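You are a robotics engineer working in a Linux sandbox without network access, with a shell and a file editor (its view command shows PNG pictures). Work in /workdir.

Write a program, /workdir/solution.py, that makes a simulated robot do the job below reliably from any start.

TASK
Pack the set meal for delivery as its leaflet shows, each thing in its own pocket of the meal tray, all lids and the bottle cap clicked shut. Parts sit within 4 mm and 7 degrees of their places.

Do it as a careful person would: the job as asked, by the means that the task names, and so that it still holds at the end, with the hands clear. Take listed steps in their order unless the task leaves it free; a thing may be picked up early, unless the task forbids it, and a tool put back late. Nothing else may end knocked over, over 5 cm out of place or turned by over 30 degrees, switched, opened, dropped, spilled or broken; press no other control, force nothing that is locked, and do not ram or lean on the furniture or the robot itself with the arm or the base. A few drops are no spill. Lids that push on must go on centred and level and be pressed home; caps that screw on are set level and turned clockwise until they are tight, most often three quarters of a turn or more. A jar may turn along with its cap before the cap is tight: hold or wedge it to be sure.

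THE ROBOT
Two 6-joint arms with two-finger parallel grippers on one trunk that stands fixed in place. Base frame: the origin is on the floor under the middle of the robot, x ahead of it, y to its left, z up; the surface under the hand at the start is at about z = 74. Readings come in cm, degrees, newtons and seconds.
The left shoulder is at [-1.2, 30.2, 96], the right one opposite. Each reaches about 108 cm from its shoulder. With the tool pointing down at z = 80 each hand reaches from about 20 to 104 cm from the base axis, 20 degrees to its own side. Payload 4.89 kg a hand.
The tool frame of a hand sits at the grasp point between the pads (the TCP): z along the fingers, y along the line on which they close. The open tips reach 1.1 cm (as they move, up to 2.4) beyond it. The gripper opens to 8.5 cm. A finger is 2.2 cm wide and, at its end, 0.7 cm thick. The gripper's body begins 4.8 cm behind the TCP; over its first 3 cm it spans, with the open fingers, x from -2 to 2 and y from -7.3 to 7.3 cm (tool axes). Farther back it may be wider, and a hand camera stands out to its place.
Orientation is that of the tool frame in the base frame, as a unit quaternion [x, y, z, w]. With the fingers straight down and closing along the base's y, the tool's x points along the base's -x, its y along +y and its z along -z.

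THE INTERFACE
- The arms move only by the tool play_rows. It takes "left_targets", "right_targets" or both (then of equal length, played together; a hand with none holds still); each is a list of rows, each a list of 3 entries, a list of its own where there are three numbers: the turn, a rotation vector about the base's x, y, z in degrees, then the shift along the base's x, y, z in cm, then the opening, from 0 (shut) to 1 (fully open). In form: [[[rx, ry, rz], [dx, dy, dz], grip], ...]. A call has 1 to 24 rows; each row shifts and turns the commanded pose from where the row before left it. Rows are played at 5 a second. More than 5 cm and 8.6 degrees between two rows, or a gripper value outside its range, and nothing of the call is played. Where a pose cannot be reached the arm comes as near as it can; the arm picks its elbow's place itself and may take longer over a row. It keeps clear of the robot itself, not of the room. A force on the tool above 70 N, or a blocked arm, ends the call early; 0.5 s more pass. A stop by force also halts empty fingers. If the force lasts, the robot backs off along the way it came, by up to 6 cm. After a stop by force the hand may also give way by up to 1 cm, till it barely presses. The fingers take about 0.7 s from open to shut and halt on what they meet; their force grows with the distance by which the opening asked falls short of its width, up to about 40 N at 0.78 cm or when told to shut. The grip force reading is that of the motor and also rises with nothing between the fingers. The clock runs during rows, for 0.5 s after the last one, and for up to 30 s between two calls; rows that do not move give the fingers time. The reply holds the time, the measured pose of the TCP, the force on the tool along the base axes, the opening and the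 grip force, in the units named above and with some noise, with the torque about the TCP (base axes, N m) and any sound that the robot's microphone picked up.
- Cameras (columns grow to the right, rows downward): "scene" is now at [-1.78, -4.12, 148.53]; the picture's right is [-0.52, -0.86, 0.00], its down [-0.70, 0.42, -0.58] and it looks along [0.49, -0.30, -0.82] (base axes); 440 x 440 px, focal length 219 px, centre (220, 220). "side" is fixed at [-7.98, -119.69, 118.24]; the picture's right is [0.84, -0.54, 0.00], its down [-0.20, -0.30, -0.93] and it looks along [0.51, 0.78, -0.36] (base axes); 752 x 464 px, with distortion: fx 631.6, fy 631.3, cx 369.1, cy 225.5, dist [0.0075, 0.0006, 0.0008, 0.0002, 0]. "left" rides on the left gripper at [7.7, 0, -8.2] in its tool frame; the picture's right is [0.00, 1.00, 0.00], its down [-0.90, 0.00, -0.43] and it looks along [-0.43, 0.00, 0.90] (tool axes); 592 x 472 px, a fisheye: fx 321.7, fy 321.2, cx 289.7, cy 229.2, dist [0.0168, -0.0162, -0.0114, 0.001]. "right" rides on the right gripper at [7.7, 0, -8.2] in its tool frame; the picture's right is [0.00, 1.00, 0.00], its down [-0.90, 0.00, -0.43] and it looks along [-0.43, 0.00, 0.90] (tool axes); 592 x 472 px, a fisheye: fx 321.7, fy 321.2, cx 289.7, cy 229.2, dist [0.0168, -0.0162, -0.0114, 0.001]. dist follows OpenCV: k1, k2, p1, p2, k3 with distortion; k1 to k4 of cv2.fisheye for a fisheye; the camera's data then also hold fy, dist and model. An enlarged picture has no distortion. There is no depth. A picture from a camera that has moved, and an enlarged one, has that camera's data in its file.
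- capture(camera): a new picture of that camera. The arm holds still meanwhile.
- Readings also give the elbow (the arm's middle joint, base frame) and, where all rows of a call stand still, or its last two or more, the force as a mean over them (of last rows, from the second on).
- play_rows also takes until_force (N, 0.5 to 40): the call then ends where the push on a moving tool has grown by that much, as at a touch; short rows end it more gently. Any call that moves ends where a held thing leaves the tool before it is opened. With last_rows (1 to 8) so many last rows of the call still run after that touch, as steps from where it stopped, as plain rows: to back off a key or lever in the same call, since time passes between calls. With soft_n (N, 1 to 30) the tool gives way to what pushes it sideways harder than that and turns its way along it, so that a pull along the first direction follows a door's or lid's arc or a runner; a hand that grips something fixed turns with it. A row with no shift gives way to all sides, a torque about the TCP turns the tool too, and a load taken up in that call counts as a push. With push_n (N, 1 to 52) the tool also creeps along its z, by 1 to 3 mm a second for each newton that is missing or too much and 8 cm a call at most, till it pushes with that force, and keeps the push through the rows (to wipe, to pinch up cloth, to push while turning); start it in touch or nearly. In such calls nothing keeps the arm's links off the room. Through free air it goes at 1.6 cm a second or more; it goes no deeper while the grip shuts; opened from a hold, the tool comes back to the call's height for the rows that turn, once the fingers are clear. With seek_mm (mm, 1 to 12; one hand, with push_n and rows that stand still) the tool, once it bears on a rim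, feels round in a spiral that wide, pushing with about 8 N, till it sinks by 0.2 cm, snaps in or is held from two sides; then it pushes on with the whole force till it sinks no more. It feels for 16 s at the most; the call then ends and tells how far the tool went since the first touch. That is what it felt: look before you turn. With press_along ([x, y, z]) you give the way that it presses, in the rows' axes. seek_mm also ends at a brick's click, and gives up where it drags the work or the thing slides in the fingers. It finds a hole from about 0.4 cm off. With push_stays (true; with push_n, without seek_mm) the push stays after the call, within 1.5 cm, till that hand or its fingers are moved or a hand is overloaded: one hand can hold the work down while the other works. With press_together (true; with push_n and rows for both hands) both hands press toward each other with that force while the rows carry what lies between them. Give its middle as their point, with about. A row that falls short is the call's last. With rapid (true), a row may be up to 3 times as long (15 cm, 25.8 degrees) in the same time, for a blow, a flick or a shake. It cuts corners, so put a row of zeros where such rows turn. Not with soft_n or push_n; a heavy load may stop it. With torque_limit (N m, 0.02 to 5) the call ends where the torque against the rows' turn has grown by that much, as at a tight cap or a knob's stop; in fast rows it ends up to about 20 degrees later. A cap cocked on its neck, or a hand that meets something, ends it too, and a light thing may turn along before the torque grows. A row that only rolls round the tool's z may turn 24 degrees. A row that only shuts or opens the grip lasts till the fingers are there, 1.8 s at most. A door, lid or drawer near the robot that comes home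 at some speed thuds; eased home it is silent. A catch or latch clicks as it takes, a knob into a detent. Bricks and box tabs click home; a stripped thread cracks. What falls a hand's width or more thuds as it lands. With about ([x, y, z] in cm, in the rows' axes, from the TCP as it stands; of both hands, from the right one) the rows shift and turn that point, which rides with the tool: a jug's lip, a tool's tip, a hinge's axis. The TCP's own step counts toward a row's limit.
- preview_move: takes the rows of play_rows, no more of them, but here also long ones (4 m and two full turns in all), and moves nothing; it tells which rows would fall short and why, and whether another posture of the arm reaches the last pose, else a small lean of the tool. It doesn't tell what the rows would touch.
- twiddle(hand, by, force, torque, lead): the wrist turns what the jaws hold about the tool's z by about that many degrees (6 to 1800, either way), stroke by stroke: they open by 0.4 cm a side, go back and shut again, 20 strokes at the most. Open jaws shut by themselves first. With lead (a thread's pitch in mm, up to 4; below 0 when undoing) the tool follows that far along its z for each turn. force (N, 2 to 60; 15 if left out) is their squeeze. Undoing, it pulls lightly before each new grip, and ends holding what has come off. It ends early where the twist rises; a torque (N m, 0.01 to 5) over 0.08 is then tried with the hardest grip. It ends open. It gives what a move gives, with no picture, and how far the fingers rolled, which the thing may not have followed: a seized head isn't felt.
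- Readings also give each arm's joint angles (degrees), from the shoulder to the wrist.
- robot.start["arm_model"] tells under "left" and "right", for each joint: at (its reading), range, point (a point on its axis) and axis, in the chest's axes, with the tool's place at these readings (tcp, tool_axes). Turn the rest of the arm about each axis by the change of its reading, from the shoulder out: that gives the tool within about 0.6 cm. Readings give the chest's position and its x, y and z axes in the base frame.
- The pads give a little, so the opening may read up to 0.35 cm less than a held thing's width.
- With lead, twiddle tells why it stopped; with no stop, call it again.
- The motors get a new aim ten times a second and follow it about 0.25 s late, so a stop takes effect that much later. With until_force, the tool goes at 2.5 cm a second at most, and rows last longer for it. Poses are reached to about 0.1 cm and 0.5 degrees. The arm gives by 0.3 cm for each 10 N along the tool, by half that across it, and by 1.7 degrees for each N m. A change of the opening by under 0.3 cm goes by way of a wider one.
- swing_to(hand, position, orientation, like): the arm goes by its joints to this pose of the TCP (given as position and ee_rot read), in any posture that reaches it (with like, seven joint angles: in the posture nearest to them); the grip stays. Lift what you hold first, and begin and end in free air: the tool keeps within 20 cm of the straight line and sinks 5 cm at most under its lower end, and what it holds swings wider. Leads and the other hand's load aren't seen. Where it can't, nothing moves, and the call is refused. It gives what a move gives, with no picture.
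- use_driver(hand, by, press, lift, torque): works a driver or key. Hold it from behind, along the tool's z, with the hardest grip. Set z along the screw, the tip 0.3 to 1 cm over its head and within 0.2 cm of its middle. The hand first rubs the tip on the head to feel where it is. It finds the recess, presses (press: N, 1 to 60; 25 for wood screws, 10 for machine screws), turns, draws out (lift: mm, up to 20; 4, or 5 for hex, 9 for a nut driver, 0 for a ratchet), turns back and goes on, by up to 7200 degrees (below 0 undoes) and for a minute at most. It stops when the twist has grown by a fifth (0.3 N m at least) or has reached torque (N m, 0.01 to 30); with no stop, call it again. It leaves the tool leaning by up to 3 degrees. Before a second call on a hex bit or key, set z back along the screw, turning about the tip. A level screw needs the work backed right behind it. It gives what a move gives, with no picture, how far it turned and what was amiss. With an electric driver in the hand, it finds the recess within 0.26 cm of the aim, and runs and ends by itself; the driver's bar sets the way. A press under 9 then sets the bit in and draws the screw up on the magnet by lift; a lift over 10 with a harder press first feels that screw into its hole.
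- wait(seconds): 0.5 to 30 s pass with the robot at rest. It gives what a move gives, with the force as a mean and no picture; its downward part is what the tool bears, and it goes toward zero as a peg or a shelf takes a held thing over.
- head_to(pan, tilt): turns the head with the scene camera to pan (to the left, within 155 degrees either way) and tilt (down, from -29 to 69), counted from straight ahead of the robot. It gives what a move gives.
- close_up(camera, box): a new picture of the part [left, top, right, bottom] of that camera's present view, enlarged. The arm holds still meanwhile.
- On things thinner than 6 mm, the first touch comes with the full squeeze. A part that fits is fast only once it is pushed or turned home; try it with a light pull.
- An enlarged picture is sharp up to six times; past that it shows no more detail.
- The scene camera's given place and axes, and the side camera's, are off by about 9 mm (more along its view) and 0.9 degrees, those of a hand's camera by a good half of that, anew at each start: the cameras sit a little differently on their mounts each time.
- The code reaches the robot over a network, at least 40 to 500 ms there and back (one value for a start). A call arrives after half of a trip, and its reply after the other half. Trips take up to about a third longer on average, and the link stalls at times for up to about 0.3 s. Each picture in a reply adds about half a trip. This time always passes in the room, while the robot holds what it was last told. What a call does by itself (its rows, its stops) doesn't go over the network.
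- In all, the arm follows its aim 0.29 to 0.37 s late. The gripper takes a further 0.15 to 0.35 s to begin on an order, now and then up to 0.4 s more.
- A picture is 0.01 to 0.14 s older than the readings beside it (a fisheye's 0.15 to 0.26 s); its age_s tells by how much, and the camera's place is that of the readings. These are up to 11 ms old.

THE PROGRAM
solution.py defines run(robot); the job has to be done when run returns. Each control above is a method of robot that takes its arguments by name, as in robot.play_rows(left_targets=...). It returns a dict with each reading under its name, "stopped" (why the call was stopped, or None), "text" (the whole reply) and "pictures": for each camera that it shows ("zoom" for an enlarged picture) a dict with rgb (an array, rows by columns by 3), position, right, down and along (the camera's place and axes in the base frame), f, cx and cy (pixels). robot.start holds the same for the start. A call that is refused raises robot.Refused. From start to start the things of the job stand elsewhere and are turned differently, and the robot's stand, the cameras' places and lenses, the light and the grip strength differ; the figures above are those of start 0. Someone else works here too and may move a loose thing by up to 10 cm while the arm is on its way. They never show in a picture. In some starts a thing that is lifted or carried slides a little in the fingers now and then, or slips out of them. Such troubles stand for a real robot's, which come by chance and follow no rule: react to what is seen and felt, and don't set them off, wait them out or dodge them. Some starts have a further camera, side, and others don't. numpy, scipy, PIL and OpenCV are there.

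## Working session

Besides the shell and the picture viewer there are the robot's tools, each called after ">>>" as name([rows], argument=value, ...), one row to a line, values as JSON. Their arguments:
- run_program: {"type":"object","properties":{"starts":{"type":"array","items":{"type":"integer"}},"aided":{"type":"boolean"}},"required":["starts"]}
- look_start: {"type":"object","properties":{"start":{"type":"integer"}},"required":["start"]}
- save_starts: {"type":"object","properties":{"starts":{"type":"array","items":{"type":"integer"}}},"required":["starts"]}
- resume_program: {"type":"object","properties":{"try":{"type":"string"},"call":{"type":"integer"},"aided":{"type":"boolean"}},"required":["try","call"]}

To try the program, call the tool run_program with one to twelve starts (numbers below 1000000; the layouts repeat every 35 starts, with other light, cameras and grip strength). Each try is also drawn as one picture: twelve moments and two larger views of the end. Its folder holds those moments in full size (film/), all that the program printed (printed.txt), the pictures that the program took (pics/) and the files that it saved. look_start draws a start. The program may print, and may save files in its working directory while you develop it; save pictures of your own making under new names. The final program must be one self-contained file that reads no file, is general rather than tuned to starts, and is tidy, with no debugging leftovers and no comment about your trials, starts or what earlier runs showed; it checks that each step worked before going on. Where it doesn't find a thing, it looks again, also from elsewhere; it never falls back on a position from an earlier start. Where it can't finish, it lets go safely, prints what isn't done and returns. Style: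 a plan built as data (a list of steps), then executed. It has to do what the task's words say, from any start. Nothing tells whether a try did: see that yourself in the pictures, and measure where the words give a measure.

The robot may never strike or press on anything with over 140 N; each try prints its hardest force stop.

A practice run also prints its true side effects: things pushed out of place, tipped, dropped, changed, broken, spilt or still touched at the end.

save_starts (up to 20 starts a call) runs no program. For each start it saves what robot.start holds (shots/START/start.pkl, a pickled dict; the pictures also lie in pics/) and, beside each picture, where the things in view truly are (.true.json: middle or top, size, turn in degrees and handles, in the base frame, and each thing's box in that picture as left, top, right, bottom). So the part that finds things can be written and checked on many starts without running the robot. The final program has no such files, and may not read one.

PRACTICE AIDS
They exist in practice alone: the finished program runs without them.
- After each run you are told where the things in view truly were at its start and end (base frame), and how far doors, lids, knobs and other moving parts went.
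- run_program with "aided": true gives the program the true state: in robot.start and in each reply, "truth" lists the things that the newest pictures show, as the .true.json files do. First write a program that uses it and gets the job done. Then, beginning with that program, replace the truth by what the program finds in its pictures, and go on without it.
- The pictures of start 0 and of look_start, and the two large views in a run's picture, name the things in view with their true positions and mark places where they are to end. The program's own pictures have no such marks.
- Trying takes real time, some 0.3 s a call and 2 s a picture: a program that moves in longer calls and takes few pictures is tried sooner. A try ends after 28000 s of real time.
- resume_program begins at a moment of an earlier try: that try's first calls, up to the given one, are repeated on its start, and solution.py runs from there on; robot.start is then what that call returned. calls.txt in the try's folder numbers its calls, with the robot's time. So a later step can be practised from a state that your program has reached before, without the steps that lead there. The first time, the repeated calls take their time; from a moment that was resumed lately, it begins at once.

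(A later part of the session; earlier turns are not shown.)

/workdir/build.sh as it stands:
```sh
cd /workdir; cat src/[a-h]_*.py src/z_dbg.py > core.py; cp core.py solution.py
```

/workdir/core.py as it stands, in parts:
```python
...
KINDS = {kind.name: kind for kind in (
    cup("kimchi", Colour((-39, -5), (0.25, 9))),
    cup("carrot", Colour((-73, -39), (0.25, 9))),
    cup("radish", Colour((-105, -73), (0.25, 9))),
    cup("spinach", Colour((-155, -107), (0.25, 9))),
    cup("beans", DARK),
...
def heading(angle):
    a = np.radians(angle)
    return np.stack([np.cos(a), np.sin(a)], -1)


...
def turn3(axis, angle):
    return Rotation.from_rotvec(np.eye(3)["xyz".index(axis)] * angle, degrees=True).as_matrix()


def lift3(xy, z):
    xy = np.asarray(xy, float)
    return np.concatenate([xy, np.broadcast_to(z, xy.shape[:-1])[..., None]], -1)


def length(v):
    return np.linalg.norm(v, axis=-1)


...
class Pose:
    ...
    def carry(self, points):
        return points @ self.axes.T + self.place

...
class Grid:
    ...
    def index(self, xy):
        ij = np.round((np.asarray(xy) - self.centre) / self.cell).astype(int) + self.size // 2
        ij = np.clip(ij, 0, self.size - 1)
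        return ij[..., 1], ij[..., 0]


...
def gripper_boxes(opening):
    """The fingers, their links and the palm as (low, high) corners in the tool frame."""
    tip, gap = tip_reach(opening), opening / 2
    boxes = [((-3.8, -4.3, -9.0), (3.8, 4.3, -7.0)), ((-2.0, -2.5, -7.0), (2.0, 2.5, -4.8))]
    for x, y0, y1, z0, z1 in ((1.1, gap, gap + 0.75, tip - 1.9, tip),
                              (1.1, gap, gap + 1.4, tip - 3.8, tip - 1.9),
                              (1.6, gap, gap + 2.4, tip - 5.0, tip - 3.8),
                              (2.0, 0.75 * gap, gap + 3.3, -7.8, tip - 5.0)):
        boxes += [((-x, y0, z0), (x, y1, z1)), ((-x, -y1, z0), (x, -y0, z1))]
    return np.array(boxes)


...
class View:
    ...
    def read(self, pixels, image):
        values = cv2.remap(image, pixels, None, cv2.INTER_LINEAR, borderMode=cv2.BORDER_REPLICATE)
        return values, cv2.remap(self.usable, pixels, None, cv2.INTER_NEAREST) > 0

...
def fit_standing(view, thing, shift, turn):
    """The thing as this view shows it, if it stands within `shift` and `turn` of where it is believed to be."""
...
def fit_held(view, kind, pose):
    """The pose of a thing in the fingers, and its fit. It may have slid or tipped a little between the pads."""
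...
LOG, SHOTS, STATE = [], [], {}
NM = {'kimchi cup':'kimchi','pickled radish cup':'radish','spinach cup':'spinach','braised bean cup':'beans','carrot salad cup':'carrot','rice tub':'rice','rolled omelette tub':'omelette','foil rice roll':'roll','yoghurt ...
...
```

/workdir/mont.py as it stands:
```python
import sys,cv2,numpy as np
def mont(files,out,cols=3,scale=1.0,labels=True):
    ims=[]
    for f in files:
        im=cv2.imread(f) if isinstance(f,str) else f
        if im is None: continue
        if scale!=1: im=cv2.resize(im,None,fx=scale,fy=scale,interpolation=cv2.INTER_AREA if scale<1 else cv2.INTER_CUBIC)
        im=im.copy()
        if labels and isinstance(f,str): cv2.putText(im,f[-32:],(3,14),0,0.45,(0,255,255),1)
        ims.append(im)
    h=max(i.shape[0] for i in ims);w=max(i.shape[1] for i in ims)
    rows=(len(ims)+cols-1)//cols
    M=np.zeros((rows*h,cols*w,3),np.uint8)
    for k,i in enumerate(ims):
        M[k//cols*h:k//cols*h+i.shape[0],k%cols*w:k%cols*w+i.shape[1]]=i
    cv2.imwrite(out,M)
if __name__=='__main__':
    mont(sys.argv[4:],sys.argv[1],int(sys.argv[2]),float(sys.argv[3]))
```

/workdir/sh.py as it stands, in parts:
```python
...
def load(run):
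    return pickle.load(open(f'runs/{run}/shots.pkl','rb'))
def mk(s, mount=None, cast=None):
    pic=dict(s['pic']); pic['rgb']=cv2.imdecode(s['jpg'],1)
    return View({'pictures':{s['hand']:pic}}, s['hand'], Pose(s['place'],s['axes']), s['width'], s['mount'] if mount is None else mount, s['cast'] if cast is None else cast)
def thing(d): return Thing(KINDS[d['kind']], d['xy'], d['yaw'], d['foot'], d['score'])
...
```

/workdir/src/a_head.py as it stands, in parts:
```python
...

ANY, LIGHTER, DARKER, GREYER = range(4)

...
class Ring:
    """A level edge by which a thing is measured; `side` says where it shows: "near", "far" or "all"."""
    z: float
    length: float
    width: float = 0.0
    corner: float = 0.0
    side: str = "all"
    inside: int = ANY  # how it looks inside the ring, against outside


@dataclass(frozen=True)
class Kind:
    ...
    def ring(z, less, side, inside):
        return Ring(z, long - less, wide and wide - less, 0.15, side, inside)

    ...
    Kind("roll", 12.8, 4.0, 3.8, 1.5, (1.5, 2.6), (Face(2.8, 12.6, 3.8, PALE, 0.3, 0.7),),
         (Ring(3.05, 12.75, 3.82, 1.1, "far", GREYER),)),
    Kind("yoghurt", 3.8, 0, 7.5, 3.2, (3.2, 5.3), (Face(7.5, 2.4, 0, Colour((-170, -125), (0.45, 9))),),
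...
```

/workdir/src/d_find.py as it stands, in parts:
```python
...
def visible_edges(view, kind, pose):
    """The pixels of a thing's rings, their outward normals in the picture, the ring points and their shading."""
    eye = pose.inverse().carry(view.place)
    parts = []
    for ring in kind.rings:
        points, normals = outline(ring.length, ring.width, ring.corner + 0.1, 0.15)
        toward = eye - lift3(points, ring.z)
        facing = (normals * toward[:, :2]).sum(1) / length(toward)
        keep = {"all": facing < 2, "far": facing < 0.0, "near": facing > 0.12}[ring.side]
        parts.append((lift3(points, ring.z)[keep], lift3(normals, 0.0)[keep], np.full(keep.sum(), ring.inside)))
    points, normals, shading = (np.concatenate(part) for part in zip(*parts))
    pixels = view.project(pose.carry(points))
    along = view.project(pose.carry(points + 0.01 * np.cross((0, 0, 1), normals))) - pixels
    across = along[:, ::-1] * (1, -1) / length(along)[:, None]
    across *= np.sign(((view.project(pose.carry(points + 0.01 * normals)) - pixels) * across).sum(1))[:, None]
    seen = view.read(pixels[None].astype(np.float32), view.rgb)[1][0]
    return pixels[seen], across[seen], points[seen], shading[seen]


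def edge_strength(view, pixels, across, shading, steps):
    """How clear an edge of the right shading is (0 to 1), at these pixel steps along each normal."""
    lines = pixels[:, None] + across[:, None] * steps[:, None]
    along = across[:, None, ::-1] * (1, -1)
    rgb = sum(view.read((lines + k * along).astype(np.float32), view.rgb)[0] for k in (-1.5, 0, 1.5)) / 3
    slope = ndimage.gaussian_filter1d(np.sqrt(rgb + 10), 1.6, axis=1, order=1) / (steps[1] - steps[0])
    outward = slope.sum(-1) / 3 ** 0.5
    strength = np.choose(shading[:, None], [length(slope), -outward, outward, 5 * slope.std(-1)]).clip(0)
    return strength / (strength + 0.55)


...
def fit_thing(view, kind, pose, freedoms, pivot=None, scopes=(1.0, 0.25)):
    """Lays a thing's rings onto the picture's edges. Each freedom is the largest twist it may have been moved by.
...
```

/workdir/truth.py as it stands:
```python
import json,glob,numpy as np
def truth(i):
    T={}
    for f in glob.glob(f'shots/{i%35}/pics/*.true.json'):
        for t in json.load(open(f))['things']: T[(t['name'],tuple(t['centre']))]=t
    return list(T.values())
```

View /tmp/a.png

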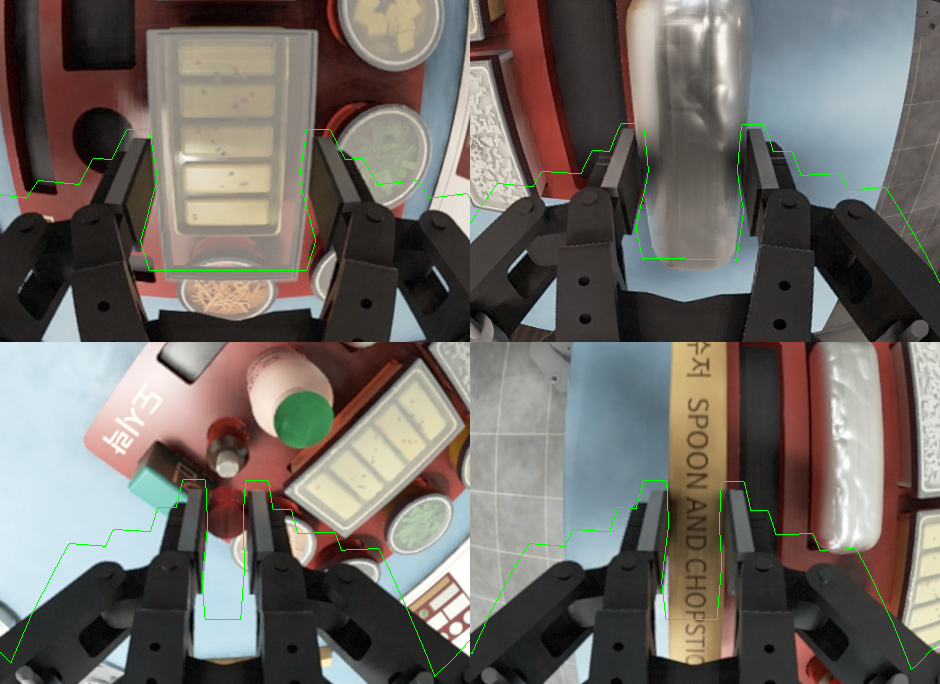

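```bash
cd /workdir; python - <<'E'
p='src/b_geom.py'; s=open(p).read()
s=s.replace('''    boxes = [((-3.8, -4.3, -9.0), (3.8, 4.3, -7.0)), ((-2.0, -2.5, -7.0), (2.0, 2.5, -4.8))]''','''    boxes = [((-3.8, -4.3, -9.0), (3.8, 4.3, -7.0)), ((-2.0, -2.5, -7.0), (2.0, 2.5, -5.5)), ((-0.7, -2.5, -5.5), (0.7, 2.5, -4.8))]''')
open(p,'w').write(s)
E
sh build.sh; cat > t_roll.py <<'E'
from sh import *
import core
for run in ('012_start1','012_start13','014_start4','014_start9','014_start11','014_start16','014_start19'):
    S=load(run)['shots']
    for i,s in enumerate(S):
        for t in s['tags']:
            n=t[1] if t[0]=='held' else t[2]['kind']
            if n not in sys.argv[1:]: continue
            k=KINDS[n]; v=mk(s); u=[u for u in s['truth'] if NM.get(u['name'])==n]
            if t[0]=='held':
                core.LOG.clear(); q,sc=fit_held(v,k,Pose(*t[2])); e=core.LOG[0][10:]
            else:
                f=fit_standing(v,thing(t[1]),2.6 if t[0]=='pick' else 0.6,8); q,sc=f.pose,f.score; e=f.xy-t[1]['xy']
            print(run,i,t[0],'err',(np.array(u[0]['centre'])-q.carry(np.array([0,0,k.height/2])))@s['axes'] if u else '','%.2f'%sc,e)
E
OPENBLAS_NUM_THREADS=1 python t_roll.py roll | cut -c1-170 > /tmp/o2 & OPENBLAS_NUM_THREADS=1 python t_roll.py "tub lid" | grep -v pick | cut -c1-170; wait; cat /tmp/o2
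```

```text
012_start1 58 held err  0.44  [-0.31  0.11  0.   -0.    0.   -0.45] 0.44 slid [-0.32  0.11  0.03 -0.01  0.14 -0.45] 0.45 w 5.87 
012_start1 59 placed err  0.31 [ 0.03 -0.37]
012_start1 61 held err  0.53  [-0.04  0.08  0.   -0.    0.   -0.32] 0.53 slid [-0.05  0.08  0.01 -0.   -0.13 -0.33] 0.53 w 5.9 
012_start1 62 placed err  0.47 [0.12 0.05]
012_start13 53 held err  0.32  [-0.11  0.08  0.    0.   -0.    0.05] 0.32 slid [-0.09  0.1  -0.06 -0.    0.07 -0.04] 0.37 w 5.89 
012_start13 54 placed err  0.34 [-0.04  0.05]
012_start13 56 held err  0.43  [-0.11  0.15  0.   -0.    0.   -0.34] 0.43 slid [-0.09  0.14 -0.04 -0.    0.25 -0.37] 0.45 w 5.87 
012_start13 57 placed err  0.19 [0.12 0.01]
014_start4 58 held err  0.55  [ 0.52 -0.03  0.07 -0.11  0.    0.76] 0.3 slid [-0.13 -0.02  0.15 -0.03  5.49  0.18] 0.55 w 5.87 SLID
014_start4 59 placed err  0.54 [0.05 0.12]
014_start4 61 held err  0.58  [ 0.49  0.03  0.07  0.07 -0.   -0.46] 0.47 slid [ 0.31  0.02  0.07  0.03  1.86 -0.19] 0.58 w 5.88 SLID
014_start4 62 placed err  0.60 [0.16 0.  ]
014_start9 58 held err  0.50  [-0.   -0.1  -0.    0.   -0.   -0.19] 0.5 slid [ 0.01 -0.1  -0.03 -0.    0.38 -0.08] 0.51 w 5.89 
014_start9 59 placed err  0.44 [0.03 0.06]
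014_start9 61 held err  0.44  [ 0.14 -0.09  0.    0.    0.   -0.04] 0.44 slid [ 0.17 -0.1  -0.04 -0.    0.36 -0.08] 0.46 w 5.89 
014_start9 62 placed err  0.44 [ 0.1  -0.02]
014_start11 57 held err  0.40  [ 0.02  0.16 -0.   -0.   -0.   -0.38] 0.4 slid [ 0.03  0.16 -0.05 -0.    0.01 -0.3 ] 0.43 w 5.86 
014_start11 58 placed err  0.31 [-0.34  0.26]
014_start11 61 held err  0.37  [-0.36  0.15 -0.09  0.04  0.   -0.16] 0.37 slid [-0.34  0.15 -0.13  0.02  0.5  -0.08] 0.37 w 5.93 
014_start11 62 placed err  0.30 [-0.07  0.07]
014_start16 62 held err  0.45  [ 0.06  0.15 -0.   -0.   -0.   -0.35] 0.36 slid [ 0.11  0.13 -0.07  0.    0.83 -0.55] 0.45 w 5.87 SLID
014_start16 63 placed err  0.35 [0.05 0.  ]
014_start16 65 held err  0.40  [-0.19  0.11 -0.07 -0.07 -0.    0.18] 0.4 slid [-0.82  0.1  -0.36 -0.05  0.57  0.14] 0.38 w 5.94 
014_start16 66 held err  0.45  [-0.17  0.01 -0.07 -0.02 -0.    0.06] 0.14 slid [-0.21  0.03 -0.06  0.01  2.36 -0.02] 0.45 w 5.94 SLID
014_start16 67 placed err  0.21 [-0.31  0.44]
014_start19 61 held err  0.38  [-0.01 -0.13  0.    0.    0.   -0.09] 0.38 slid [-0.03 -0.09  0.08 -0.   -0.16  0.21] 0.45 w 5.87 
014_start19 62 placed err  0.40 [-0.06  0.11]
014_start19 64 held err  0.36  [-0.07 -0.14  0.01 -0.03  0.   -0.19] 0.36 slid [-0.09 -0.08  0.11 -0.    0.04 -0.  ] 0.42 w 5.89 
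014_start19 65 placed err  0.37 [-0.53  0.6 ]
012_start1 63 pick err [ 0.18 -0.03  0.  ] 0.52 [0.08 0.53]
012_start1 64 held err [0.46 0.04 0.08] 0.45  [-0.16 -0.04 -0.    0.   -0.   -0.32] 0.45 slid [-0.43  0.    0.17  0.   -0.14 -0.16] 0.52 w 4.01 
012_start1 65 placed err [ 0.2  -0.13  0.  ] 0.41 [-0.05 -0.06]
012_start13 58 pick err [ 0.05 -0.13 -0.  ] 0.34 [-0.03  0.29]
012_start13 59 held err [ 0.69 -0.16 -0.28] 0.59  [-0.14  0.09 -0.    0.    0.   -0.25] 0.21 slid [-0.58  0.14  0.25 -0.    0.4  -0.33] 0.59 w 4.0 SLID
012_start13 60 placed err [-0.02 -0.11  0.  ] 0.43 [-0.04 -0.02]
014_start4 63 pick err [-0.04  0.02 -0.  ] 0.38 [0.03 0.17]
014_start4 64 held err [ 0.34  0.05 -0.08] 0.57  [ 0.04  0.01 -0.   -0.   -0.   -0.06] 0.48 slid [-0.09  0.    0.09  0.   -0.14 -0.24] 0.57 w 4.0 SLID
014_start4 65 placed err [-0.07 -0.01  0.  ] 0.44 [-0.03 -0.22]
014_start9 63 pick err [ 0.06 -0.11 -0.  ] 0.51 [-0.15  0.2 ]
014_start9 64 held err [ 0.43  0.07 -0.07] 0.48  [ 0.01 -0.08  0.    0.    0.   -0.02] 0.38 slid [-0.18 -0.06  0.11  0.    0.2  -0.06] 0.48 w 4.01 SLID
014_start9 65 placed err [0.05 0.14 0.  ] 0.26 [-0.18  0.06]
014_start11 63 pick err [ 0.07 -0.15 -0.  ] 0.35 [-0.13  0.23]
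014_start11 64 held err [ 0.72 -0.19 -0.06] 0.48  [ 0.02  0.18  0.   -0.    0.    0.6 ] 0.31 slid [-0.34  0.19  0.06 -0.    2.03  0.16] 0.48 w 4.01 SLID
014_start11 65 placed err [ 0.04 -0.15 -0.  ] 0.49 [0.12 0.01]
014_start16 68 pick err [ 0.1  -0.16  0.  ] 0.38 [-0.16  0.39]
014_start16 69 held err [-0.13 -0.31  0.27] 0.51  [-0.22  0.15  0.   -0.    0.   -0.36] 0.19 slid [ 0.27  0.3  -0.3  -0.   -0.01 -0.42] 0.51 w 3.97 SLID
014_start16 70 placed err [ 0.06 -0.12 -0.  ] 0.43 [ 0.22 -0.15]
014_start19 66 pick err [-0.49  0.26  0.  ] 0.22 [-0.33  0.63]
014_start19 67 held err [ 0.73  0.07 -0.16] 0.50  [-0.17 -0.13  0.    0.    0.    0.44] 0.33 slid [-0.6  -0.08  0.17  0.    1.22  0.06] 0.5 w 4.0 SLID
014_start19 68 placed err [0.02 0.12 0.  ] 0.49 [-0.35  0.39]
```

```bash
cd /workdir; python - <<'E'
p='src/a_head.py'; s=open(p).read()
s=s.replace('''(Ring(3.05, 12.75, 3.82, 1.1, "far", GREYER),)''','''(Ring(2.5, 10.2, 1.4, side="far", bulge=1.3),)''')
s=s.replace("ANY, LIGHTER, DARKER, GREYER = range(4)","ANY, LIGHTER, DARKER = range(3)")
s=s.replace("    inside: int = ANY  # how it looks inside the ring, against outside\n","    inside: int = ANY  # how it looks inside the ring, against outside\n    bulge: float = 0.0  # the radius of a rounded edge that has this ring as its core\n")
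open(p,'w').write(s)
p='src/d_find.py'; s=open(p).read()
s=s.replace("[length(slope), -outward, outward, 5 * slope.std(-1)]","[length(slope), -outward, outward]")
a=s.index('        toward = eye - lift3(points, ring.z)'); b=s.index('    points, normals, shading = (np.conc')
s=s[:a]+'''        if ring.bulge:
            fan = heading(np.arange(3, 360, 6))
            points, normals = np.vstack([points, np.sign(fan) * (ring.length / 2, ring.width / 2)]), np.vstack([normals, fan])
        points, normals = lift3(points, ring.z), lift3(normals, 0.0)
        facing = (normals * (eye - points)).sum(1) / length(eye - points)
        keep = {"all": facing < 2, "far": facing < 0.05 * ring.bulge, "near": facing > 0.12}[ring.side]
        outward = np.cross(np.cross((0, 0, 1), normals), eye - points)
        points = points + ring.bulge * outward / length(outward)[:, None]
        parts.append((points[keep], normals[keep], np.full(keep.sum(), ring.inside)))
'''+s[b:]
open(p,'w').write(s)
E
sh build.sh; cat > t_roll2.py <<'E'
from sh import *
import itertools
D=[]
for run in ('012_start1','012_start13','014_start4','014_start9','014_start11','014_start16','014_start19'):
    S=load(run)['shots']
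    for i,s in enumerate(S):
        for t in s['tags']:
            n=t[1] if t[0]=='held' else t[2]['kind']
            if n!='roll': continue
            u=[u for u in s['truth'] if NM.get(u['name'])==n][0]
            D.append((t[0],mk(s),Pose(np.array(u['centre'])-(0,0,1.9),turn3('z',u['yaw']))))
for r,top,w in itertools.product((1.1,1.3,1.5,1.7),(3.7,3.8),(3.9,4.0)):
    k=replace(KINDS['roll'],rings=(Ring(top-r,12.8-2*r,w-2*r,side='far',bulge=r),))
    R=[]
    for tag,v,p in D:
        q,sc=fit_thing(v,k,p,[(.3,0,0,0,0,0),(0,.3,0,0,0,0),(0,0,0,0,0,2)]); R.append((sc,((p.place-q.place)@v.tool.axes)[0]))
    R=np.array(R); print(r,top,w,[(R[j::3,0].mean().round(2).item(),R[j::3,1].mean().round(2).item(),R[j::3,1].std().round(2).item()) for j in range(3)])
E
OPENBLAS_NUM_THREADS=1 python t_roll2.py
```

```text
1.1 3.7 3.9 [(0.49, -0.06, 0.1), (0.44, -0.09, 0.08), (0.48, -0.07, 0.08)]
1.1 3.7 4.0 [(0.34, -0.13, 0.08), (0.28, -0.2, 0.11), (0.46, -0.14, 0.08)]
1.1 3.8 3.9 [(0.49, -0.2, 0.08), (0.45, -0.3, 0.08), (0.47, -0.21, 0.07)]
1.1 3.8 4.0 [(0.27, -0.23, 0.08), (0.27, -0.28, 0.07), (0.37, -0.24, 0.09)]
1.3 3.7 3.9 [(0.33, 0.1, 0.06), (0.3, 0.14, 0.1), (0.35, 0.1, 0.08)]
1.3 3.7 4.0 [(0.58, 0.07, 0.06), (0.53, 0.09, 0.08), (0.61, 0.08, 0.07)]
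1.3 3.8 3.9 [(0.47, -0.01, 0.05), (0.38, -0.02, 0.08), (0.44, -0.03, 0.08)]
1.3 3.8 4.0 [(0.53, -0.02, 0.06), (0.51, -0.04, 0.07), (0.61, -0.03, 0.07)]
1.5 3.7 3.9 [(0.26, 0.23, 0.08), (0.32, 0.33, 0.09), (0.26, 0.25, 0.08)]
1.5 3.7 4.0 [(0.48, 0.25, 0.09), (0.29, 0.34, 0.09), (0.44, 0.25, 0.08)]
1.5 3.8 3.9 [(0.2, 0.18, 0.07), (0.28, 0.18, 0.09), (0.29, 0.15, 0.08)]
1.5 3.8 4.0 [(0.55, 0.17, 0.05), (0.41, 0.18, 0.08), (0.54, 0.15, 0.08)]
1.7 3.7 3.9 [(0.21, 0.21, 0.21), (0.27, 0.3, 0.2), (0.31, 0.35, 0.07)]
1.7 3.7 4.0 [(0.21, 0.29, 0.16), (0.27, 0.35, 0.2), (0.26, 0.35, 0.08)]
1.7 3.8 3.9 [(0.21, 0.26, 0.08), (0.32, 0.36, 0.09), (0.26, 0.28, 0.08)]
1.7 3.8 4.0 [(0.31, 0.25, 0.09), (0.26, 0.37, 0.09), (0.34, 0.29, 0.08)]
```

```bash
cd /workdir; sed -i 's/Ring(2.5, 10.2, 1.4, side="far", bulge=1.3)/Ring(2.47, 10.2, 1.4, side="far", bulge=1.3)/' src/a_head.py; sh build.sh; OPENBLAS_NUM_THREADS=1 python t_roll.py roll | cut -c1-170 > /tmp/o2 & OPENBLAS_NUM_THREADS=1 python t_roll.py seaweed | cut -c1-170; wait; cat /tmp/o2
```

```text
012_start1 72 pick err [-0.04 -0.19  0.05] 0.50 [-0.21 -0.08]
012_start1 73 held err [-0.12 -0.03  0.05] 0.55  [ 0.1   0.01 -0.   -0.    0.   -0.78] 0.55 slid [ 0.08  0.02  0.01  0.   -0.58 -0.47] 0.58 w 2.21 
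012_start1 74 placed err [-0.02 -0.08  0.05] 0.40 [ 0.13 -0.05]
012_start13 67 pick err [-0.02 -0.08  0.05] 0.73 [ 0.   -0.01]
012_start13 68 held err [ 0.04  0.08 -0.  ] 0.69  [-0.14 -0.08  0.   -0.   -0.01 -1.38] 0.69 slid [-0.13 -0.08 -0.02 -0.   -0.15 -1.39] 0.67 w 2.19 
012_start13 69 placed err [ 0.16 -0.01  0.05] 0.61 [-0.01 -0.02]
014_start4 72 pick err [0.02 0.09 0.05] 0.60 [-0.15  0.23]
014_start4 73 held err [-0.03  0.04 -0.04] 0.69  [ 0.   -0.08 -0.   -0.    0.   -0.89] 0.69 slid [-0.01 -0.07  0.01 -0.   -0.02 -0.73] 0.69 w 2.21 
014_start4 74 placed err [0.07 0.11 0.05] 0.51 [-0.11 -0.08]
014_start11 75 pick err [ 0.01 -0.07  0.05] 0.76 [-0.32  0.01]
014_start11 76 held err [-0.1   0.03 -0.02] 0.70  [ 0.09 -0.05 -0.   -0.    0.   -0.82] 0.7 slid [-0.36  0.    0.41  0.   -0.11 -0.44] 0.7 w 5.2 
014_start11 77 placed err [-0.02 -0.15  0.05] 0.77 [-0.03  0.1 ]
014_start16 81 pick err [ 0.07 -0.04  0.05] 0.62 [-0.14 -0.08]
014_start16 82 held err [ 0.09  0.13 -0.04] 0.55  [ 0.24 -0.12  0.   -0.   -0.    0.4 ] 0.2 slid [ 0.   -0.09  0.58  0.    0.18 -0.63] 0.55 w 2.21 SLID
014_start16 83 pick err [-0.88 -0.01  0.05] 0.22 [2.12 0.21]
014_start16 84 held err [-1.67  0.17 -0.51] 0.24  [-0.25 -0.   -0.    0.    0.   -0.99] 0.17 slid [-1.4  -0.06  0.49  0.    0.07 -1.95] 0.24 w 2.21 SLID
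014_start16 85 held err [0.06 0.03 0.08] 0.73  [ 0.33 -0.03 -0.01  0.01 -0.    0.26] 0.21 slid [-1.52  0.09 -0.25  0.    0.18  0.01] 0.73 w 2.21 SLID
014_start16 86 held err [ 0.16  0.   -0.11] 0.64  [ 0.01  0.2   0.    0.01  0.   -0.18] 0.28 slid [-0.41  0.12  0.6   0.   -0.16 -0.13] 0.64 w 2.21 SLID
014_start16 87 held err [0.15 0.09 0.14] 0.69  [-0.39  0.07 -0.01  0.   -0.   -0.15] 0.35 slid [-0.27  0.05 -0.16 -0.01  0.01  0.2 ] 0.69 w 2.21 SLID
014_start16 88 held err [0.29 0.09 0.01] 0.67  [ 0.11 -0.07  0.   -0.04  0.01  1.24] 0.67 slid [ 0.16 -0.08 -0.04 -0.05 -0.09  1.33] 0.71 w 2.21 
014_start16 89 held err [0.18 0.14 0.09] 0.68  [-0.17  0.06 -0.01  0.03  0.   -0.87] 0.18 slid [ 0.15  0.03 -0.19  0.03 -0.11 -0.88] 0.68 w 2.21 SLID
014_start16 90 held err [0.23 0.11 0.14] 0.70  [-0.12  0.05 -0.    0.    0.   -0.16] 0.18 slid [ 0.22  0.01 -0.19 -0.01 -0.06  0.46] 0.7 w 2.21 SLID
014_start16 91 pick err [ 0.1  -0.03  0.05] 0.65 [0.2  0.13]
014_start16 92 held err [0.1  0.16 0.  ] 0.70  [ 0.05 -0.13  0.    0.01 -0.01 -2.57] 0.7 slid [ 0.02 -0.1   0.03  0.01 -0.16 -1.96] 0.7 w 2.21 
014_start16 93 placed err [0.22 0.01 0.05] 0.33 [-0.04  0.09]
014_start19 75 pick err [-0.16  0.08  0.05] 0.43 [-0.2   0.29]
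014_start19 76 held err [-0.21  0.15  0.02] 0.64  [-0.02 -0.12 -0.    0.   -0.   -0.62] 0.64 slid [-0.06  0.    0.04  0.   -0.02 -0.32] 0.69 w 5.18 
014_start19 77 placed err [-0.15  0.17  0.05] 0.79 [-0.46  0.03]
012_start1 63 pick err [ 0.08 -0.04  0.  ] 0.53 [0.07 0.43]
012_start1 64 held err [ 0.01 -0.    0.08] 0.47  [ 0.29  0.    0.    0.   -0.   -0.06] 0.47 slid [ 0.15 -0.    0.06  0.    0.1  -0.08] 0.54 w 4.01 
012_start1 65 placed err [ 0.11 -0.1   0.  ] 0.70 [-0.02 -0.15]
012_start13 58 pick err [ 0.05 -0.12 -0.  ] 0.51 [-0.03  0.29]
012_start13 59 held err [-0.01 -0.13 -0.03] 0.62  [ 0.12  0.11  0.    0.    0.   -0.32] 0.62 slid [ 0.06  0.11  0.05  0.   -0.12 -0.32] 0.66 w 4.0 
012_start13 60 placed err [-0.05 -0.12  0.  ] 0.56 [-0.04  0.  ]
014_start4 63 pick err [-0.1   0.02 -0.  ] 0.68 [0.02 0.12]
014_start4 64 held err [-0.08  0.05  0.01] 0.46  [ 0.34  0.   -0.   -0.   -0.   -0.11] 0.46 slid [ 0.31 -0.01  0.05  0.   -0.31 -0.22] 0.5 w 4.0 
014_start4 65 placed err [-0.1   0.03 -0.  ] 0.75 [ 0.01 -0.26]
014_start9 63 pick err [ 0.   -0.12 -0.  ] 0.64 [-0.15  0.14]
014_start9 64 held err [-0.05  0.08  0.03] 0.56  [ 0.29 -0.08  0.    0.    0.   -0.13] 0.56 slid [ 0.28 -0.08  0.01  0.    0.08 -0.14] 0.56 w 4.01 
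014_start9 65 placed err [-0.01  0.07  0.  ] 0.69 [-0.24  0.13]
014_start11 63 pick err [ 0.03 -0.14 -0.  ] 0.50 [-0.17  0.24]
014_start11 64 held err [-0.   -0.14 -0.  ] 0.56  [ 0.32  0.14  0.    0.   -0.   -0.44] 0.56 slid [ 0.25  0.17 -0.13 -0.    2.38  0.02] 0.54 w 4.01 
014_start11 65 placed err [ 0.01 -0.13 -0.  ] 0.56 [0.09 0.02]
014_start16 68 pick err [ 0.04 -0.17  0.  ] 0.53 [-0.19  0.44]
014_start16 69 held err [ 0.02 -0.18 -0.03] 0.56  [ 0.12  0.17 -0.   -0.    0.   -0.42] 0.56 slid [ 0.03  0.17  0.05 -0.    0.21 -0.41] 0.59 w 3.97 
014_start16 70 placed err [ 0.08 -0.11 -0.  ] 0.56 [ 0.23 -0.17]
014_start19 66 pick err [-0.06  0.09  0.  ] 0.48 [-0.07  0.25]
014_start19 67 held err [-0.06  0.1   0.01] 0.59  [ 0.15 -0.11 -0.    0.    0.    0.04] 0.59 slid [ 0.15 -0.11  0.02  0.   -0.19  0.04] 0.59 w 4.0 
014_start19 68 placed err [-0.01  0.16 -0.  ] 0.50 [-0.4   0.39]
```

```bash
cd /workdir; cat dev.py t_plan.py; ls runs/010_start4 runs/008_start10 runs/009_start0
```

```text
import pickle,glob,time,numpy as np,cv2
from core import *
from truth import truth
from mont import mont
np.set_printoptions(precision=2,suppress=True,linewidth=170)
def load(d,verbose=False):
    S=pickle.load(open(d+'/survey.pkl','rb'))
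    V=[View({'pictures':{h:p}},h,Pose(pl,ax),w,S['mounts'][h]) for tag,h,p,pl,ax,w in S['shots']]
    for h in HANDS:
        W=[v for v,sh in zip(V,S['shots']) if sh[1]==h]
        if W:
            c=colour_cast(W); 
            if verbose: print(h,c)
            for v in W: v.rebalance(c)
    return V,Tray(S['tray'][0],S['tray'][1],75.6)
def mosaic(V,grid,z,cos=0.62):
    P=lift3(grid.xy,z); L=[]
    for v in V:
        rgb,seen=v.sample(P); d=v.place-P
        seen&=d[...,2]/length(d)>cos
        rgb[~seen]=np.nan; L.append(rgb)
    L=np.array(L); return np.nan_to_num(np.nanmedian(L,0)),(~np.isnan(L[...,0])).sum(0)
def show(im): return np.clip(im,0,255).astype(np.uint8)[::-1,:,::-1].copy()
def sets():
    for d in sorted(glob.glob('runs/*/survey.pkl')):
        d=d[:-11]; yield int(d.split('start')[1]),d
from t_far import *
import sys,core
def room_of(s,d):
    V,tray=load(d); R=Room(tray); F=pickle.load(open(d+'/found.pkl','rb'))
    F=[replace(f,kind=KINDS[f.kind.name]) for f in F]
    R.loose=choose_apart(F,[KINDS[p.kind] for p in PLAN],[]); R.trace_table(V); R.carve(V,[np.array([6,42]),np.array([6,-42])])
    return R
def dry(s,R,A):
    o='%d: '%s; t0=time.time()
    for step in PLAN:
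        seat=R.seat(step); T=[t for t in R.loose if t.kind is seat.kind]
        G=[g for g in (best_grasp(R,A,t,seat) for t in T) if g]
        if not G:
            G=[g for g in (best_grasp(R,A,t) for t in T) if g]
            if not G: o+='[%s UNREACHABLE] '%step.kind; R.loose.remove(T[0]); R.done.append(step); continue
            g=min(G,key=lambda g:g.cost); st=next(stopovers(R,A,g,seat),None)
            o+='[RELAY %s %s l%.0f y%.0f c%.1f -> %s] '%(step.kind,g.arm.hand[0],g.pose.lean,wrap(g.pose.yaw,180),g.cost,st and (st[0].xy.round(),st[0].yaw,round(st[1],1)))
            R.loose.remove(g.thing); R.done.append(step); continue
        g=min(G,key=lambda g:g.cost); R.loose.remove(g.thing); R.done.append(step)
        o+='%s %s%s %.1f, '%(step.kind[:4],g.arm.hand[0],'%+.0f'%g.pose.lean if abs(g.pose.lean)>1 else '',g.cost)
    print(o,'%.0fs'%(time.time()-t0),flush=True)
if __name__=='__main__':
  for s,d in list(sets())[:9]:
    if len(sys.argv)>1 and str(s) not in sys.argv[1:]: continue
    R=room_of(s,d); A=list(fake(s).values())
    for a in A: a.calibrated=length(R.tray.xy-a.base[:2])<88
    dry(s,R,A)
runs/008_start10:
calls.txt
film.png
found.pkl
printed.txt
solution.py
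survey.pkl

runs/009_start0:
calls.txt
film.png
found.pkl
printed.txt
solution.py
survey.pkl

runs/010_start4:
calls.txt
film.png
printed.txt
solution.py
```

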